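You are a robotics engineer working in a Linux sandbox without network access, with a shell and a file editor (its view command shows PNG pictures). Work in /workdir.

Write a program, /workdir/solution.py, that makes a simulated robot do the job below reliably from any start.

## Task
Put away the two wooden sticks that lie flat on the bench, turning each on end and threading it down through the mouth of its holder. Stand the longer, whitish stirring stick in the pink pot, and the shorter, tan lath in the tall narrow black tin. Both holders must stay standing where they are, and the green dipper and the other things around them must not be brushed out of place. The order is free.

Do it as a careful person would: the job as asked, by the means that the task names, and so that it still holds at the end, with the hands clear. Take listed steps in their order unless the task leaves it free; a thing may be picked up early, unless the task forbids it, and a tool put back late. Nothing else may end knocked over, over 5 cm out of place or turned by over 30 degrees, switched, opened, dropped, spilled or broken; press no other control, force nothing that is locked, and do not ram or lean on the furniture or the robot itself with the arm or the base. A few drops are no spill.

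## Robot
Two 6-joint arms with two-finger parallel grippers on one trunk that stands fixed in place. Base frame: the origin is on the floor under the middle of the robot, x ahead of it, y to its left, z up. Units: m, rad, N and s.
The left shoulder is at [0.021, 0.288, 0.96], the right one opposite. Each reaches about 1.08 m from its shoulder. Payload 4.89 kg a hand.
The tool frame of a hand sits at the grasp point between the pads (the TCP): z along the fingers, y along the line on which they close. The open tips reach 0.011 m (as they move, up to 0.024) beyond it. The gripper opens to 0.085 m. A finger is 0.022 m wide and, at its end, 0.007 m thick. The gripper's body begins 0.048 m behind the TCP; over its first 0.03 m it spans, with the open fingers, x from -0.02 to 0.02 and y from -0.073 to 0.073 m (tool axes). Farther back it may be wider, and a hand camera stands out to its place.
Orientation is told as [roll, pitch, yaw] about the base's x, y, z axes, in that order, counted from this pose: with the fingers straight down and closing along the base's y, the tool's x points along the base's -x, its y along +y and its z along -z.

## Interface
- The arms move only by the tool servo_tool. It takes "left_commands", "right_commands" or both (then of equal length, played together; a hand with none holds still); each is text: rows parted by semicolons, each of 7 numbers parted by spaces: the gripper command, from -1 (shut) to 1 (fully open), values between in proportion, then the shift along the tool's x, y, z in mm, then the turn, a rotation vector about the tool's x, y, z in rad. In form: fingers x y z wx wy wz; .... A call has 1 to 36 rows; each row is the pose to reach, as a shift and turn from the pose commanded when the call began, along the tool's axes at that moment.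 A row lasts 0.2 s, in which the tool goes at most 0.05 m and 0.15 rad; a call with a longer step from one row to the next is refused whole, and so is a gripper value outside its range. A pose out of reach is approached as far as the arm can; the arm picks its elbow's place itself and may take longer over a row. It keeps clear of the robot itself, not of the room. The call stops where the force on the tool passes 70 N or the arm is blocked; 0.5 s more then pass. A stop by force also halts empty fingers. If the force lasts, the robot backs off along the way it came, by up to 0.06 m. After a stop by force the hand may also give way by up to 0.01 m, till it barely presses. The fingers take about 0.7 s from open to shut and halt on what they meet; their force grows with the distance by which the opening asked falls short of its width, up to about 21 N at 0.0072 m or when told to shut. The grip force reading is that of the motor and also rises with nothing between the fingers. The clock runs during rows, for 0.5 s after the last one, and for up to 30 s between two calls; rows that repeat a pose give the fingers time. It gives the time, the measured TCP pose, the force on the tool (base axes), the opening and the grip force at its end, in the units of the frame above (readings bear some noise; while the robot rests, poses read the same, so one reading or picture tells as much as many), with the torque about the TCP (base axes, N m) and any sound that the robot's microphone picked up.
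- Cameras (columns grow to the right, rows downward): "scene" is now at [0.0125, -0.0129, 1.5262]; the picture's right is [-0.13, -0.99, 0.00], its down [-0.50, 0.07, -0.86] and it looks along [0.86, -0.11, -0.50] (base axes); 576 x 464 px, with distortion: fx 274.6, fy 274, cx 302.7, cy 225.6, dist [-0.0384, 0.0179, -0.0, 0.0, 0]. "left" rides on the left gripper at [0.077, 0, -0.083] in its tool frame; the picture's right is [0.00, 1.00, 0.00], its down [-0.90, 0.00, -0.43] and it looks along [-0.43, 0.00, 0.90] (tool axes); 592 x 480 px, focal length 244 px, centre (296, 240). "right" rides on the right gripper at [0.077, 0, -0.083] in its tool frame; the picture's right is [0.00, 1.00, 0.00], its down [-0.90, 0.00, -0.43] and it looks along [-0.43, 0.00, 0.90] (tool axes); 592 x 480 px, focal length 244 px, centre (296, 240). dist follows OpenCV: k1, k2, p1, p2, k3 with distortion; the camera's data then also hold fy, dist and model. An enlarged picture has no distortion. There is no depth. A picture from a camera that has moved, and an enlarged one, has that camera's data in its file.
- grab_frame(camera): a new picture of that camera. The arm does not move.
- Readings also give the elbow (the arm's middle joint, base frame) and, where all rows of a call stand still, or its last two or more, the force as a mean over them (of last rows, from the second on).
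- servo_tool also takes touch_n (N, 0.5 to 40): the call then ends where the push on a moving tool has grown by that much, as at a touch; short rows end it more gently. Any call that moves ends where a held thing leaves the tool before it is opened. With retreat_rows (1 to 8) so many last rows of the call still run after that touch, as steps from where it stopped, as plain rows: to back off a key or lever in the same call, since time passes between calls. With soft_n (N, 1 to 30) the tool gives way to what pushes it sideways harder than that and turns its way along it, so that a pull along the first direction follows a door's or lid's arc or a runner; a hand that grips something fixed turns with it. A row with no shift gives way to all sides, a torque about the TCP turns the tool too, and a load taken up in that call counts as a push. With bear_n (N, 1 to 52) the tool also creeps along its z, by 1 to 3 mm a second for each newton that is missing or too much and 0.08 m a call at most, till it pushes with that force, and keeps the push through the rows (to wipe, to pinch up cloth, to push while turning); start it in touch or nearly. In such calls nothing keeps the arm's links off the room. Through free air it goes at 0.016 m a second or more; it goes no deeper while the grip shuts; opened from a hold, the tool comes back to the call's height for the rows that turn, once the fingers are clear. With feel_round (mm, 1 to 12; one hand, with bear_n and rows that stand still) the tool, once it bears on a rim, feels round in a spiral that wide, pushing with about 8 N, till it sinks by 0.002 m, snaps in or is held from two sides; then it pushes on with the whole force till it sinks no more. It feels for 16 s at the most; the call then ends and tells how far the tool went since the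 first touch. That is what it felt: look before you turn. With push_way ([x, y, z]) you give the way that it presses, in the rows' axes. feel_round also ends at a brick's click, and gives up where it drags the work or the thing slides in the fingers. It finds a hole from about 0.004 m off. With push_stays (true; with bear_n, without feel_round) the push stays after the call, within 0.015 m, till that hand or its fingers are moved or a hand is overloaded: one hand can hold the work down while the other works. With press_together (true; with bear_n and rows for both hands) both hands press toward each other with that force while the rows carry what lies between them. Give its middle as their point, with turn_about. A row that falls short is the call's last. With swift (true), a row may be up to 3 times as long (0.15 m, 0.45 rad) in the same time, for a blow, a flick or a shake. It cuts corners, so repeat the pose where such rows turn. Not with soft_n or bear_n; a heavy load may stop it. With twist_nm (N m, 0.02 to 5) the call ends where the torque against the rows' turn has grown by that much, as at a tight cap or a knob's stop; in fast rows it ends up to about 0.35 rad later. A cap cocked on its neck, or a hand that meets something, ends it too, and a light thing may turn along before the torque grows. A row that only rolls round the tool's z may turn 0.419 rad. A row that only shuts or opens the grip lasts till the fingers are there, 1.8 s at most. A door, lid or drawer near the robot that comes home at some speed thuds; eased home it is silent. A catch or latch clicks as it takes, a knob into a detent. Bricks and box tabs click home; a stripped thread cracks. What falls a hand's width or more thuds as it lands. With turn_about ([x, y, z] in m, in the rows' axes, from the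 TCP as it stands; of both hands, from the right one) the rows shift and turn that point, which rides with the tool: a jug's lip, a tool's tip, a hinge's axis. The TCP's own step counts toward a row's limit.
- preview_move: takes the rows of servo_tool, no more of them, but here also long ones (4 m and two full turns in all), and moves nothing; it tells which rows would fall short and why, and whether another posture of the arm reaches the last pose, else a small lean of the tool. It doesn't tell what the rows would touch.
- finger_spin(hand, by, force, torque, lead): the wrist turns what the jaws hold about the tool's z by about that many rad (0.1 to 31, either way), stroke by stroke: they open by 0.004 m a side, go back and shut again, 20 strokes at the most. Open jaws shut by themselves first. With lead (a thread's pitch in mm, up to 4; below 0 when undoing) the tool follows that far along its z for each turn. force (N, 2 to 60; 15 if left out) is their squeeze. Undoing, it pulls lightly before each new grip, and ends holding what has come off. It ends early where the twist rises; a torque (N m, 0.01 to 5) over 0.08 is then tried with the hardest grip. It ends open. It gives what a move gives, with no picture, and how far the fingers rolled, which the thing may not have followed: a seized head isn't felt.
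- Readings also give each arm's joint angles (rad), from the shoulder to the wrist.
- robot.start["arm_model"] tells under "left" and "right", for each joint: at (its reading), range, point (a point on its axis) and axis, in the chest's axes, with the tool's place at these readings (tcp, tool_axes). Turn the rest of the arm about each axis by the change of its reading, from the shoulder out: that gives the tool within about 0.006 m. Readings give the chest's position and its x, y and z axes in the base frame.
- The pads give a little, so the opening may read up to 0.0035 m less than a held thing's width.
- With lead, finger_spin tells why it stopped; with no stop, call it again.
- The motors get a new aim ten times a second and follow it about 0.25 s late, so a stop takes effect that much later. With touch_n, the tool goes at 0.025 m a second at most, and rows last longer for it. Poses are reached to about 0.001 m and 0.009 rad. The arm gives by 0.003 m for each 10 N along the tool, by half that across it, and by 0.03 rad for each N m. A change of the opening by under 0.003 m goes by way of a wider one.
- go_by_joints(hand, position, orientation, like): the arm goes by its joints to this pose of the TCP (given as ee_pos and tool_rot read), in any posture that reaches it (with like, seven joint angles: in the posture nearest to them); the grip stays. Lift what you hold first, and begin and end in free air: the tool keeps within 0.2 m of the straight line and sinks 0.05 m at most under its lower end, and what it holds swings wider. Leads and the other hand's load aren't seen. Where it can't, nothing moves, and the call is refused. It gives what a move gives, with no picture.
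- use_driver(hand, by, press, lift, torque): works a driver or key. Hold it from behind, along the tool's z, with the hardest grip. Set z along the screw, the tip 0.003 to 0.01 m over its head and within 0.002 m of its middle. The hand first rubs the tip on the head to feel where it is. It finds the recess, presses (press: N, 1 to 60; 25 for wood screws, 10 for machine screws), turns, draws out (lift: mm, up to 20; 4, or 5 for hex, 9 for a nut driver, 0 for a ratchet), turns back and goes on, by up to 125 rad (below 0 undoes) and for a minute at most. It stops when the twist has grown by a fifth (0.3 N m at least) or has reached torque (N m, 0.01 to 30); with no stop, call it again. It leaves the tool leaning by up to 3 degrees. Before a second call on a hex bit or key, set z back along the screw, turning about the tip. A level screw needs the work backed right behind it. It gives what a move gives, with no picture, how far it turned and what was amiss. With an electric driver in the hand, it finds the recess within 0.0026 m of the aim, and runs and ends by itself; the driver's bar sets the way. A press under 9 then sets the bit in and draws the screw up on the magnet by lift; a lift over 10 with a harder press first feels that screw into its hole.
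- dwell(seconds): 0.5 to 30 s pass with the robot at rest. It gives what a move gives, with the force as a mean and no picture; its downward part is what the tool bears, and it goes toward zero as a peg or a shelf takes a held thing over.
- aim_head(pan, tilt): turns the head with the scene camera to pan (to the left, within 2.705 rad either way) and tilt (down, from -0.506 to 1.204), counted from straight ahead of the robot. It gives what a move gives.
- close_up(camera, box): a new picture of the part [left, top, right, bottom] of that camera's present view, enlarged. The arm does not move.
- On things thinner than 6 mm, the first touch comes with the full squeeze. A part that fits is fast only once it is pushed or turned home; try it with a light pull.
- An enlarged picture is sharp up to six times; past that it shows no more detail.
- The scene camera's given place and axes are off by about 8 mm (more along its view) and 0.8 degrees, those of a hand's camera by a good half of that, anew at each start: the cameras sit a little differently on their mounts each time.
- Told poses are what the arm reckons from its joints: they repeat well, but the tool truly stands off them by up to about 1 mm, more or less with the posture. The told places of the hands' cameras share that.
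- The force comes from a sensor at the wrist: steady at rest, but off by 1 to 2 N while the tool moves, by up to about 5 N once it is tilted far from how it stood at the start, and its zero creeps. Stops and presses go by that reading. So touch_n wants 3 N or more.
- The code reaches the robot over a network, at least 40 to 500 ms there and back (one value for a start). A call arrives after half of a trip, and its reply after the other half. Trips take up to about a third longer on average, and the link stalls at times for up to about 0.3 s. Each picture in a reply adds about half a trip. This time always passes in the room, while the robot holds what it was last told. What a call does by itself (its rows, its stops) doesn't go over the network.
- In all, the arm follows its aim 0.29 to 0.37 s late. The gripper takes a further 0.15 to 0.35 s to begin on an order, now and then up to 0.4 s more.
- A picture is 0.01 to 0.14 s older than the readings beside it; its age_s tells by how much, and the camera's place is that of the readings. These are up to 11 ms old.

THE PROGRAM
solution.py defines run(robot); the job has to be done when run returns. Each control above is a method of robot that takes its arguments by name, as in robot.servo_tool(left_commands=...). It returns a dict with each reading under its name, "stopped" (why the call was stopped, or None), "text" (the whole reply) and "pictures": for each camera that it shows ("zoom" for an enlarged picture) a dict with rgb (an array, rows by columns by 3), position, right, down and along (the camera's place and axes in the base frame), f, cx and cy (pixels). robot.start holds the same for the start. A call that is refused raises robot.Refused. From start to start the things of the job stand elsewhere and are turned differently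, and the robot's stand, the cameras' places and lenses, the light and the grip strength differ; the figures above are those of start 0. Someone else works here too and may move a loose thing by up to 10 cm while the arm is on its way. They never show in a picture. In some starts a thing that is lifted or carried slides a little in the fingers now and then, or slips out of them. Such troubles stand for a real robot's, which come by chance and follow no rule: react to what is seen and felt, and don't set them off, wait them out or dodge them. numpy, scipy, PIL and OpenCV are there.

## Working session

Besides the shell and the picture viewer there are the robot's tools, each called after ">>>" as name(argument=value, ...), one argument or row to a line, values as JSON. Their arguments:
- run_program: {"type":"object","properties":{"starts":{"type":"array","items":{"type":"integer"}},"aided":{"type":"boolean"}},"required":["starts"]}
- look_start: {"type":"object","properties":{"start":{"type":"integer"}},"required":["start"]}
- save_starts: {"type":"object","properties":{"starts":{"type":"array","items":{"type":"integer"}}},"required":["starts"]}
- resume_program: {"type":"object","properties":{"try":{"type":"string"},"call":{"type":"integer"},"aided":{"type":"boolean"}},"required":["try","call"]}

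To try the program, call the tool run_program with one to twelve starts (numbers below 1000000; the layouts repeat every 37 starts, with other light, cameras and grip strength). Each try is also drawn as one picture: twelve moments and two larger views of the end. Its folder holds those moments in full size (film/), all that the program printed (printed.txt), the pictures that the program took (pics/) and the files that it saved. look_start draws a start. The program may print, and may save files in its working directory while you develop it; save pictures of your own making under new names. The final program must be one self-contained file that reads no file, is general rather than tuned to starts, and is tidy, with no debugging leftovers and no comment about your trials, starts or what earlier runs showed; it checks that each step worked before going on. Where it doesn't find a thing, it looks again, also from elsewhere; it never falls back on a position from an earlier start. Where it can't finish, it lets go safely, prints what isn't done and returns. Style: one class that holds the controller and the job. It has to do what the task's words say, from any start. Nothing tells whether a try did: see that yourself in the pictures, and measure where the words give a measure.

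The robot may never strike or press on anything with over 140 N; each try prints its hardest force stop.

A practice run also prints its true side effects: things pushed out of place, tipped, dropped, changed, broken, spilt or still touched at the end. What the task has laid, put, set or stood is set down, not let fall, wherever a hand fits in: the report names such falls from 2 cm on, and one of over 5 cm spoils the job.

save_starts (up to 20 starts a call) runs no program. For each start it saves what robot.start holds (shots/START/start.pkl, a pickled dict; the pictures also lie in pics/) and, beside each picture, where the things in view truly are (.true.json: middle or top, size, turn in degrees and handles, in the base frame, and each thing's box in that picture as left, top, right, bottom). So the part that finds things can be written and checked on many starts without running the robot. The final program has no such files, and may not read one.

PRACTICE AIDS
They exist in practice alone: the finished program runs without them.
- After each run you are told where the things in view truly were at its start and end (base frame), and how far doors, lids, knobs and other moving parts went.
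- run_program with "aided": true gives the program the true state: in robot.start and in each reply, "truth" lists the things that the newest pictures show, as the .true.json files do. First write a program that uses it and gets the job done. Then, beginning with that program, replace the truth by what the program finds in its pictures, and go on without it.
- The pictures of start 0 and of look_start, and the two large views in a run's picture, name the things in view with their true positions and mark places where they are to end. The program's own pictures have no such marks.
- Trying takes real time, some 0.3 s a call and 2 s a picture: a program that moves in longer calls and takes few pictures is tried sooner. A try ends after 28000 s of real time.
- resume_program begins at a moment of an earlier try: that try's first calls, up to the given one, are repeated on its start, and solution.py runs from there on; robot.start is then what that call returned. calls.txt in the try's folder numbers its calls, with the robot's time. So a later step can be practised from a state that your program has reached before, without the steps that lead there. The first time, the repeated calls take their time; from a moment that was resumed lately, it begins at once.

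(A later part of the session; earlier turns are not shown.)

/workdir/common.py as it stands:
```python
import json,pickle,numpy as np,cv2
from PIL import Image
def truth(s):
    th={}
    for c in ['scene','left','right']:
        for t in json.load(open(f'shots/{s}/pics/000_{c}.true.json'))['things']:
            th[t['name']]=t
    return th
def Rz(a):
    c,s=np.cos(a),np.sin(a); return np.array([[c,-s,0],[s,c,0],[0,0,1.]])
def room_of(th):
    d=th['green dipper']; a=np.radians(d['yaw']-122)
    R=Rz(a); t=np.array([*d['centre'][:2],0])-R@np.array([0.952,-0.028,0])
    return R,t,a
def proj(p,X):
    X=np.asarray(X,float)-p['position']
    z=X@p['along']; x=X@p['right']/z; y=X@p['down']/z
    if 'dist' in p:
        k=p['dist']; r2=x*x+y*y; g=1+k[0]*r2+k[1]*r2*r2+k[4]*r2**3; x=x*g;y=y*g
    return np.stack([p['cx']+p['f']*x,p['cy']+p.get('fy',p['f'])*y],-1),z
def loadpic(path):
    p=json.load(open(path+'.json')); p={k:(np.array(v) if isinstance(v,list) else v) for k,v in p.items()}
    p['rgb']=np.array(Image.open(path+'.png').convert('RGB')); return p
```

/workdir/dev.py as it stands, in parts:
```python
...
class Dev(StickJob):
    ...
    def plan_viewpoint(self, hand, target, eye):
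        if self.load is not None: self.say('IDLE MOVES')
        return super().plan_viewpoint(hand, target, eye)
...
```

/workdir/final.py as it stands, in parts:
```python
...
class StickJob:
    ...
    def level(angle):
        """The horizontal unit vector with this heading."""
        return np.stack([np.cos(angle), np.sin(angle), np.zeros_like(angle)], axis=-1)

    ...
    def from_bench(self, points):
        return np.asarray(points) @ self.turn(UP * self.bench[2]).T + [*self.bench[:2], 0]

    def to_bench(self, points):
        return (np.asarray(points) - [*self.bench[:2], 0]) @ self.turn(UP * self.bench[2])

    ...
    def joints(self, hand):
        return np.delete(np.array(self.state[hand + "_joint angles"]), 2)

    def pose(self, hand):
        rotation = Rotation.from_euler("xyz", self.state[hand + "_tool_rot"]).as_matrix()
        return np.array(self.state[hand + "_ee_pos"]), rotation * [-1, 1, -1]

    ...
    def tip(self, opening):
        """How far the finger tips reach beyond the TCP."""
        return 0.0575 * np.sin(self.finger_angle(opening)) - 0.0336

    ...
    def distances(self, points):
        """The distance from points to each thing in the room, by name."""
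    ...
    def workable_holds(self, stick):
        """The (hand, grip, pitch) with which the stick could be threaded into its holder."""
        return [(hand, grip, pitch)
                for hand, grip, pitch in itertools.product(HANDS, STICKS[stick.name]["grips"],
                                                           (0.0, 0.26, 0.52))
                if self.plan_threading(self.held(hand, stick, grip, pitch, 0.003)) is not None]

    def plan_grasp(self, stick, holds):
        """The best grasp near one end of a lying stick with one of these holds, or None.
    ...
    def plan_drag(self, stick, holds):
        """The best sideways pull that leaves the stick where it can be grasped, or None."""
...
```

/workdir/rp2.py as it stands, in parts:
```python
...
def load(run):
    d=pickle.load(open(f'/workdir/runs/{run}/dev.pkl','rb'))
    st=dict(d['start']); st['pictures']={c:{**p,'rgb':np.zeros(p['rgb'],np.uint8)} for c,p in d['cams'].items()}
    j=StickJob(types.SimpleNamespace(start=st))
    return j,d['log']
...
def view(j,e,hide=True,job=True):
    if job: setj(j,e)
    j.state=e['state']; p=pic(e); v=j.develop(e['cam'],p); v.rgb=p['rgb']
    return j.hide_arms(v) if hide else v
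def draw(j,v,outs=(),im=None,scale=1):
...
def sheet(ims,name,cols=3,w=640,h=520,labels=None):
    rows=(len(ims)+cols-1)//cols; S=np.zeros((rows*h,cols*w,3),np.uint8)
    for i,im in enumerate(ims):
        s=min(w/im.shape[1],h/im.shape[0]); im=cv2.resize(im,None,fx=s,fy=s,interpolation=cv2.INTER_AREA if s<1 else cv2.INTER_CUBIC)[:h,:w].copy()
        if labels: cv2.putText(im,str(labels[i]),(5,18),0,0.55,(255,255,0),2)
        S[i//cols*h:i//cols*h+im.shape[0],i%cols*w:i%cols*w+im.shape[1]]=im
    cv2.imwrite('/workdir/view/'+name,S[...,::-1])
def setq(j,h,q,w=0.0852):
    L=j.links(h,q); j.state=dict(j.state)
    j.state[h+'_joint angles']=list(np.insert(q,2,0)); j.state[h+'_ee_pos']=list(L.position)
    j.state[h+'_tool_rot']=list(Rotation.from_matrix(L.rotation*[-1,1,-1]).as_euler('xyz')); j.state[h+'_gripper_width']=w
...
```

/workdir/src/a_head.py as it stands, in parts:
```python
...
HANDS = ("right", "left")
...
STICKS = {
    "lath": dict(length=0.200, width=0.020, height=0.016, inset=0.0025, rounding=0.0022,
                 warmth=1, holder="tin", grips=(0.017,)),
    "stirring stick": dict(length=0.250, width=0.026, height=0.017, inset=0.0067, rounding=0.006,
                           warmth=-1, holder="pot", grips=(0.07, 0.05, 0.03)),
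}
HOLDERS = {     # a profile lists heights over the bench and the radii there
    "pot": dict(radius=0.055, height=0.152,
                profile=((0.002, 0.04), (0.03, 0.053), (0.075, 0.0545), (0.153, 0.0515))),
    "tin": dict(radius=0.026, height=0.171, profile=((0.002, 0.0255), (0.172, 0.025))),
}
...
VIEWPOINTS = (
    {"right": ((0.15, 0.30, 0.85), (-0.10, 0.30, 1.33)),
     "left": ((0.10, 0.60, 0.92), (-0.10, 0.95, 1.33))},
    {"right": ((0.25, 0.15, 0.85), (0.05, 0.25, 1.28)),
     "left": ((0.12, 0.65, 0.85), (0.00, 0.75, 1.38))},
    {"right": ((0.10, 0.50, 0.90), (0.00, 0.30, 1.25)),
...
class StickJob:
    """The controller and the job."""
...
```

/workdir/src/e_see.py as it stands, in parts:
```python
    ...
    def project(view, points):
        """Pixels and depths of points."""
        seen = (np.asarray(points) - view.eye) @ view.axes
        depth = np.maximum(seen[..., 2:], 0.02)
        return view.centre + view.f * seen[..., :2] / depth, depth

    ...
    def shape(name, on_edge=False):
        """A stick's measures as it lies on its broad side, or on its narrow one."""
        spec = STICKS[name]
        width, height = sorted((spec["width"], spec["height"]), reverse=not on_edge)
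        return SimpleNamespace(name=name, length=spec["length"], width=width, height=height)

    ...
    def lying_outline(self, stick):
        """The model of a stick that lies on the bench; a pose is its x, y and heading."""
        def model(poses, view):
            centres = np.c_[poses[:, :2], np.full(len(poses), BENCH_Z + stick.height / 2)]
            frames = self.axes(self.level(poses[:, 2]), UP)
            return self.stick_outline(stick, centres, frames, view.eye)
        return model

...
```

View /workdir/view/a.png

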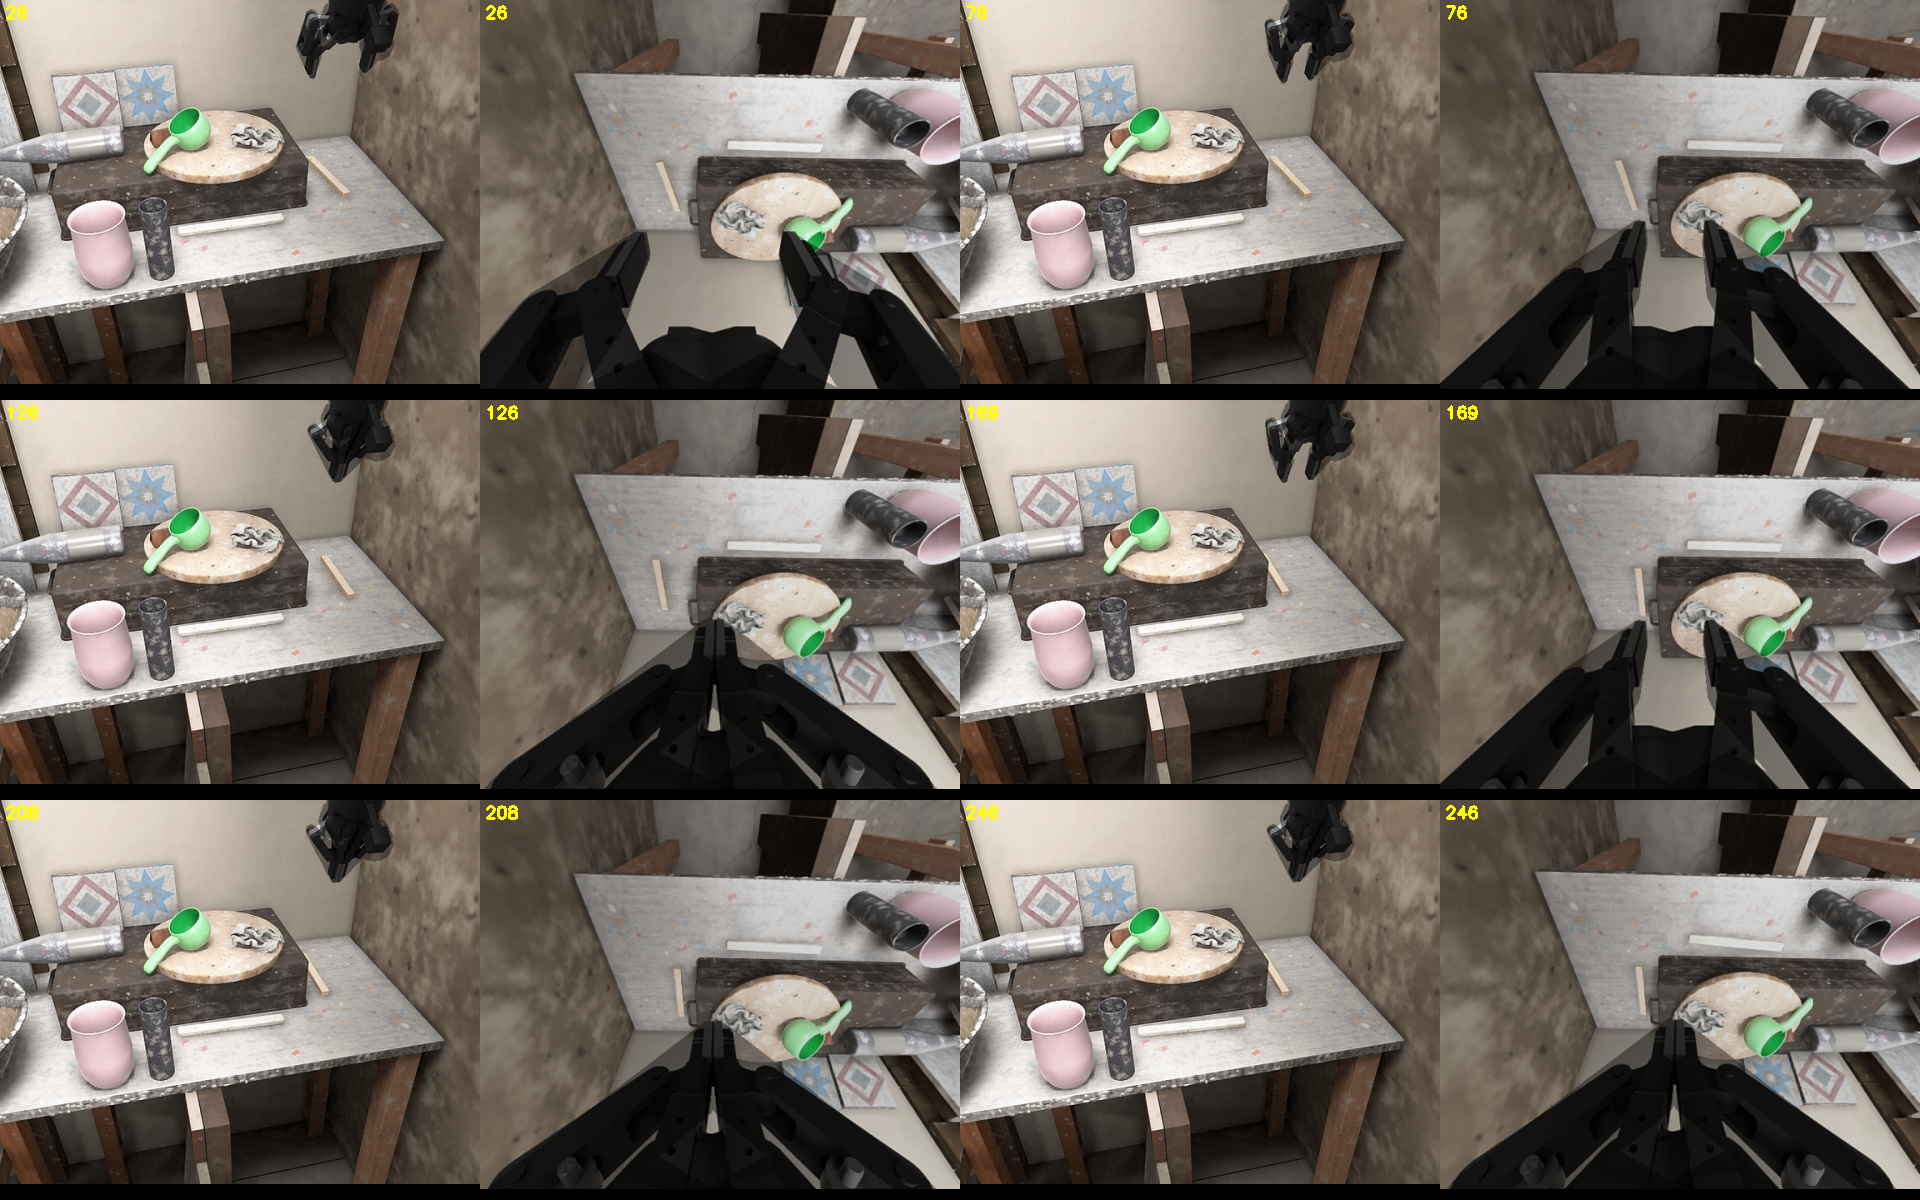

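```bash
cd /workdir && grep -h -A4 "DRAG" runs/01[12]*/notes.txt | grep -v "lying\|q holder\|SURVEY\|^--" | head -50; cat > t23.py <<'EOF'
from rp2 import *
j,L=load('012_start1108')
ix=[i for i,e in enumerate(L) if 'drag reach' in e['tag'] and e['cam']!='left']
ims=[];lab=[]
for i in ix:
    e=L[i]; v=view(j,e); s=j.lying['stirring stick']; p,R=j.pose('right')
    print(i,round(e['state']['time_s']),j.to_bench(p),R[:,2],R[:,1],j.to_bench(s.centre),s.width, j.to_bench(p+R[:,2]*j.tip(0)))
    if round(e['state']['time_s']) in (191,229,268):
        im=draw(j,v,[j.lying_outline(s)(s.pose[None],v)] ,scale=2)
        c=(j.project(v,p+R[:,2]*j.tip(0))[0]*2).astype(int); r=200 if e['cam']=='scene' else 400
        ims.append(im[max(c[1]-r,0):c[1]+r,max(c[0]-r,0):c[0]+r]); lab.append(round(e['state']['time_s']))
sheet(ims,'a.png',cols=2,w=700,h=560,labels=lab)
EOF
python3 t23.py
```

```text
24 DRAG lath right [-0.117  0.109  0.   ]
20 DRAG lath right [-0.009  0.049  0.   ]
59 DRAG lath right [ 0.021  0.014 -0.   ]
56 DRAG lath right [ 0.022 -0.012 -0.   ]
75   stop right stopped in row 6 (right hand): the force on the to [ 0.888 -0.386  0.883] [0.3, 0.4, 1.6]
169 DRAG stirring stick right [-0.13   0.003  0.   ]
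191   stop right stopped in row 5 (right hand): the force on the to [ 0.822 -0.251  0.888] [1.0, 0.5, 2.3]
208 DRAG stirring stick right [-0.13   0.004  0.   ]
229   stop right stopped in row 6 (right hand): the force on the to [ 0.827 -0.249  0.888] [0.6, 0.4, 1.1]
246 DRAG stirring stick right [-0.13  0.01  0.  ]
268   stop right stopped in row 6 (right hand): the force on the to [ 0.833 -0.25   0.885] [-0.1, 0.2, 0.5]
24 DRAG lath right [-0.074  0.011  0.   ]
26 DRAG lath left [-0.066  0.036  0.   ]
41 182 [0.1109 0.3787 0.9385] [ 0.6771 -0.0141 -0.7358] [-0.7356  0.0153 -0.6772] [0.1543 0.453  0.863 ] 0.017 [0.1269 0.3783 0.9211]
42 182 [0.1109 0.3787 0.9385] [ 0.6771 -0.0141 -0.7358] [-0.7356  0.0153 -0.6772] [0.1543 0.453  0.863 ] 0.017 [0.1269 0.3783 0.9211]
44 191 [0.1446 0.3775 0.8877] [ 0.6705 -0.0125 -0.7418] [-0.7416  0.0168 -0.6706] [0.1543 0.453  0.863 ] 0.017 [0.1605 0.3772 0.8702]
45 191 [0.1446 0.3775 0.8877] [ 0.6705 -0.0125 -0.7418] [-0.7416  0.0168 -0.6706] [0.1543 0.453  0.863 ] 0.017 [0.1605 0.3772 0.8702]
50 221 [0.1165 0.3794 0.9389] [ 0.6768 -0.0236 -0.7358] [-0.7353  0.0256 -0.6772] [0.1552 0.4536 0.8585] 0.026 [0.1325 0.3788 0.9215]
51 221 [0.1165 0.3794 0.9389] [ 0.6768 -0.0236 -0.7358] [-0.7353  0.0256 -0.6772] [0.1552 0.4536 0.8585] 0.026 [0.1325 0.3788 0.9215]
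53 229 [0.1499 0.3796 0.8878] [ 0.6755 -0.0188 -0.7371] [-0.7368  0.0205 -0.6758] [0.1552 0.4536 0.8585] 0.026 [0.1659 0.3791 0.8704]
54 229 [0.1499 0.3796 0.8878] [ 0.6755 -0.0188 -0.7371] [-0.7368  0.0205 -0.6758] [0.1552 0.4536 0.8585] 0.026 [0.1659 0.3791 0.8704]
59 259 [0.1213 0.3807 0.938 ] [ 0.6672 -0.0506 -0.7432] [-0.7409  0.0577 -0.6691] [0.1495 0.4538 0.8585] 0.026 [0.1371 0.3795 0.9204]
60 259 [0.1213 0.3807 0.938 ] [ 0.6672 -0.0506 -0.7432] [-0.7409  0.0577 -0.6691] [0.1495 0.4538 0.8585] 0.026 [0.1371 0.3795 0.9204]
62 268 [0.1557 0.3787 0.8848] [ 0.6726 -0.047  -0.7385] [-0.7367  0.0515 -0.6743] [0.1495 0.4538 0.8585] 0.026 [0.1716 0.3776 0.8674]
63 268 [0.1557 0.3787 0.8848] [ 0.6726 -0.047  -0.7385] [-0.7367  0.0515 -0.6743] [0.1495 0.4538 0.8585] 0.026 [0.1716 0.3776 0.8674]
```

View /workdir/view/a.png

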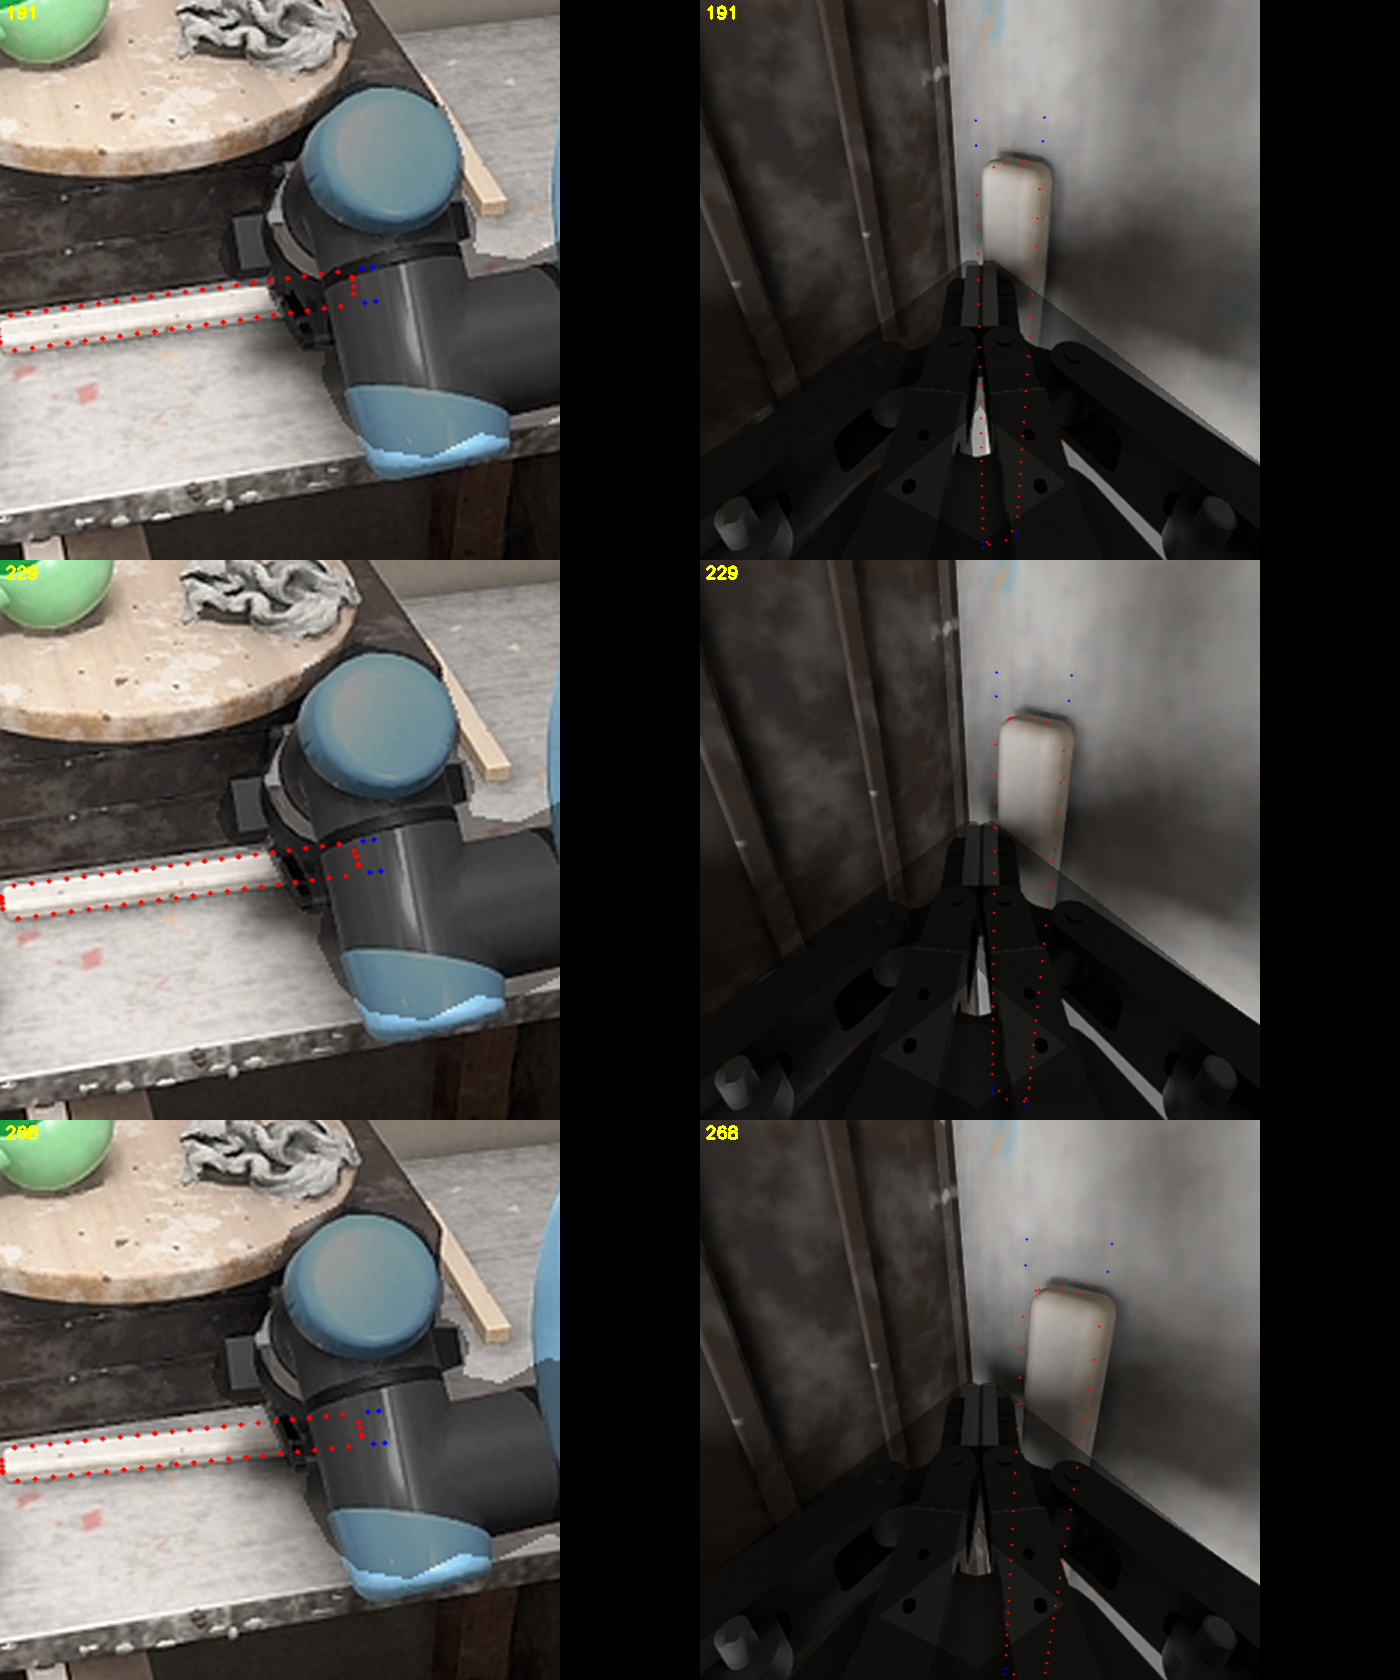

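```bash
cd /workdir && cat > t_mc.py <<'EOF'
from rp2 import *
from common import truth,room_of
NAMES={'lath':'wooden lath','stirring stick':'stirring stick','tin':'tall tin','pot':'pink pot'}
def lay(j,n,c,a):
    s=j.shape(n); s.centre=np.array([c[0],c[1],0.85+s.height/2]); s.axis=j.level(a); s.pose=np.array([c[0],c[1],a]); return s
def layout(s):
    d=pickle.load(open(f'shots/{s}/start.pkl','rb')); th=truth(s); R,t,a=room_of(th)
    j=StickJob(types.SimpleNamespace(start=d)); c=R@[0.6775,-0.5785,0]+t; j.bench=np.array([c[0],c[1],a])
    j.bench[:2]=j.from_bench([0.0025,-0.0015,0])[:2]*0+j.bench[:2]
    for h in HANDS:
        q=j.joints(h).copy(); q[1:]=[-0.15,1.15,1.0,1.57,q[0]]; setq(j,h,q)
    for h in HANDS:
        q=j.plan_viewpoint(h,*j.from_bench(VIEWPOINTS[0][h])); j.parks[h,0]=q; setq(j,h,q)
    for n in HOLDERS: j.holders[n]=np.array(th[NAMES[n]]['centre'][:2])
    for n in STICKS:
        t=th[NAMES[n]]; j.lying[n]=lay(j,n,t['centre'],np.radians(t['yaw']))
    return j
def shifted(j,n,rng,turn=0.1):
    s0=j.lying[n]
    while True:
        s=lay(j,n,s0.centre+j.level(rng.uniform(0,7))*rng.uniform(0.05,0.1),s0.pose[2]+rng.normal()*turn)
        P=s.centre+s.axis*np.linspace(-.5,.5,15)[:,None]*s.length
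        d=j.distances(P); b=j.to_bench(P)
        if min(v.min() for k,v in d.items() if k not in ('bench',n))>s.width/2+0.005 and b[:,0].min()>0.01: return s
def where(j,s): b=j.to_bench(s.centre); return f'({b[0]:.3f},{b[1]:.3f},{(np.degrees(np.arctan2(s.axis[1],s.axis[0])-j.bench[2])+90)%180-90:.0f})'
if __name__=='__main__':
    N=int(sys.argv[2])
    for s in range(int(sys.argv[1]),37,2):
        j=layout(s); rng=np.random.default_rng(s)
        for n in STICKS:
            t0=time.time(); holds=j.workable_holds(j.lying[n]); th=time.time()-t0; s0=j.lying[n]
            for k in range(N if n=='lath' else N//2):
                j.lying[n]=s0; st=j.lying[n]=shifted(j,n,rng) if k else s0; t0=time.time(); res=''
                for step in range(4):
                    if j.plan_grasp(st,holds) is not None: res+='G'; break
                    h=j.plan_drag(st,holds)
                    if h is None: res+='FAIL'; break
                    res+='d' if getattr(h,'beyond',1)>0.005 else 't'
                    if not hasattr(h,'outcome'): res+='G'; break
                    st=j.lying[n]=h.outcome
                else: res+='FAIL'
                print(s,n[:4],k,len(holds),res,where(j,st),f'{th:.1f} {time.time()-t0:.1f}',flush=True)
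            del j.lying[n]; j.standing.add(n)
EOF
export OMP_NUM_THREADS=1 OPENBLAS_NUM_THREADS=1; time (python3 t_mc.py 0 8 > a.txt & python3 t_mc.py 1 8 > b.txt; wait); cat a.txt b.txt | awk '{print $2,$5}' | sort | uniq -c; grep -h FAIL a.txt b.txt; sort -k8 -n -r a.txt | head -3
```

```text
      8 lath FAIL
    191 lath G
     97 lath dG
      2 stir FAIL
    135 stir G
     11 stir dG
10 lath 6 5 FAIL (0.348,0.088,49) 0.0 0.2
18 lath 2 6 FAIL (0.264,0.175,-37) 0.0 0.3
22 stir 1 15 FAIL (0.158,0.475,-83) 0.1 0.5
28 lath 1 5 FAIL (0.375,0.073,9) 0.0 0.2
28 lath 3 5 FAIL (0.382,0.088,12) 0.0 0.2
21 lath 4 6 FAIL (0.353,0.175,-2) 0.0 0.2
21 lath 6 6 FAIL (0.367,0.163,-7) 0.0 0.2
25 lath 3 5 FAIL (0.335,0.159,-9) 0.0 0.2
25 lath 4 5 FAIL (0.264,0.193,-23) 0.0 0.3
25 stir 2 15 FAIL (0.163,0.534,-86) 0.1 0.5
8 stir 0 16 dG (0.144,0.440,-84) 0.1 1.8
14 stir 3 16 dG (0.143,0.424,-74) 0.1 1.2
4 lath 7 6 dG (0.157,0.182,-86) 0.1 0.9
real	0m41.067s
user	1m11.883s
sys	0m2.327s
```

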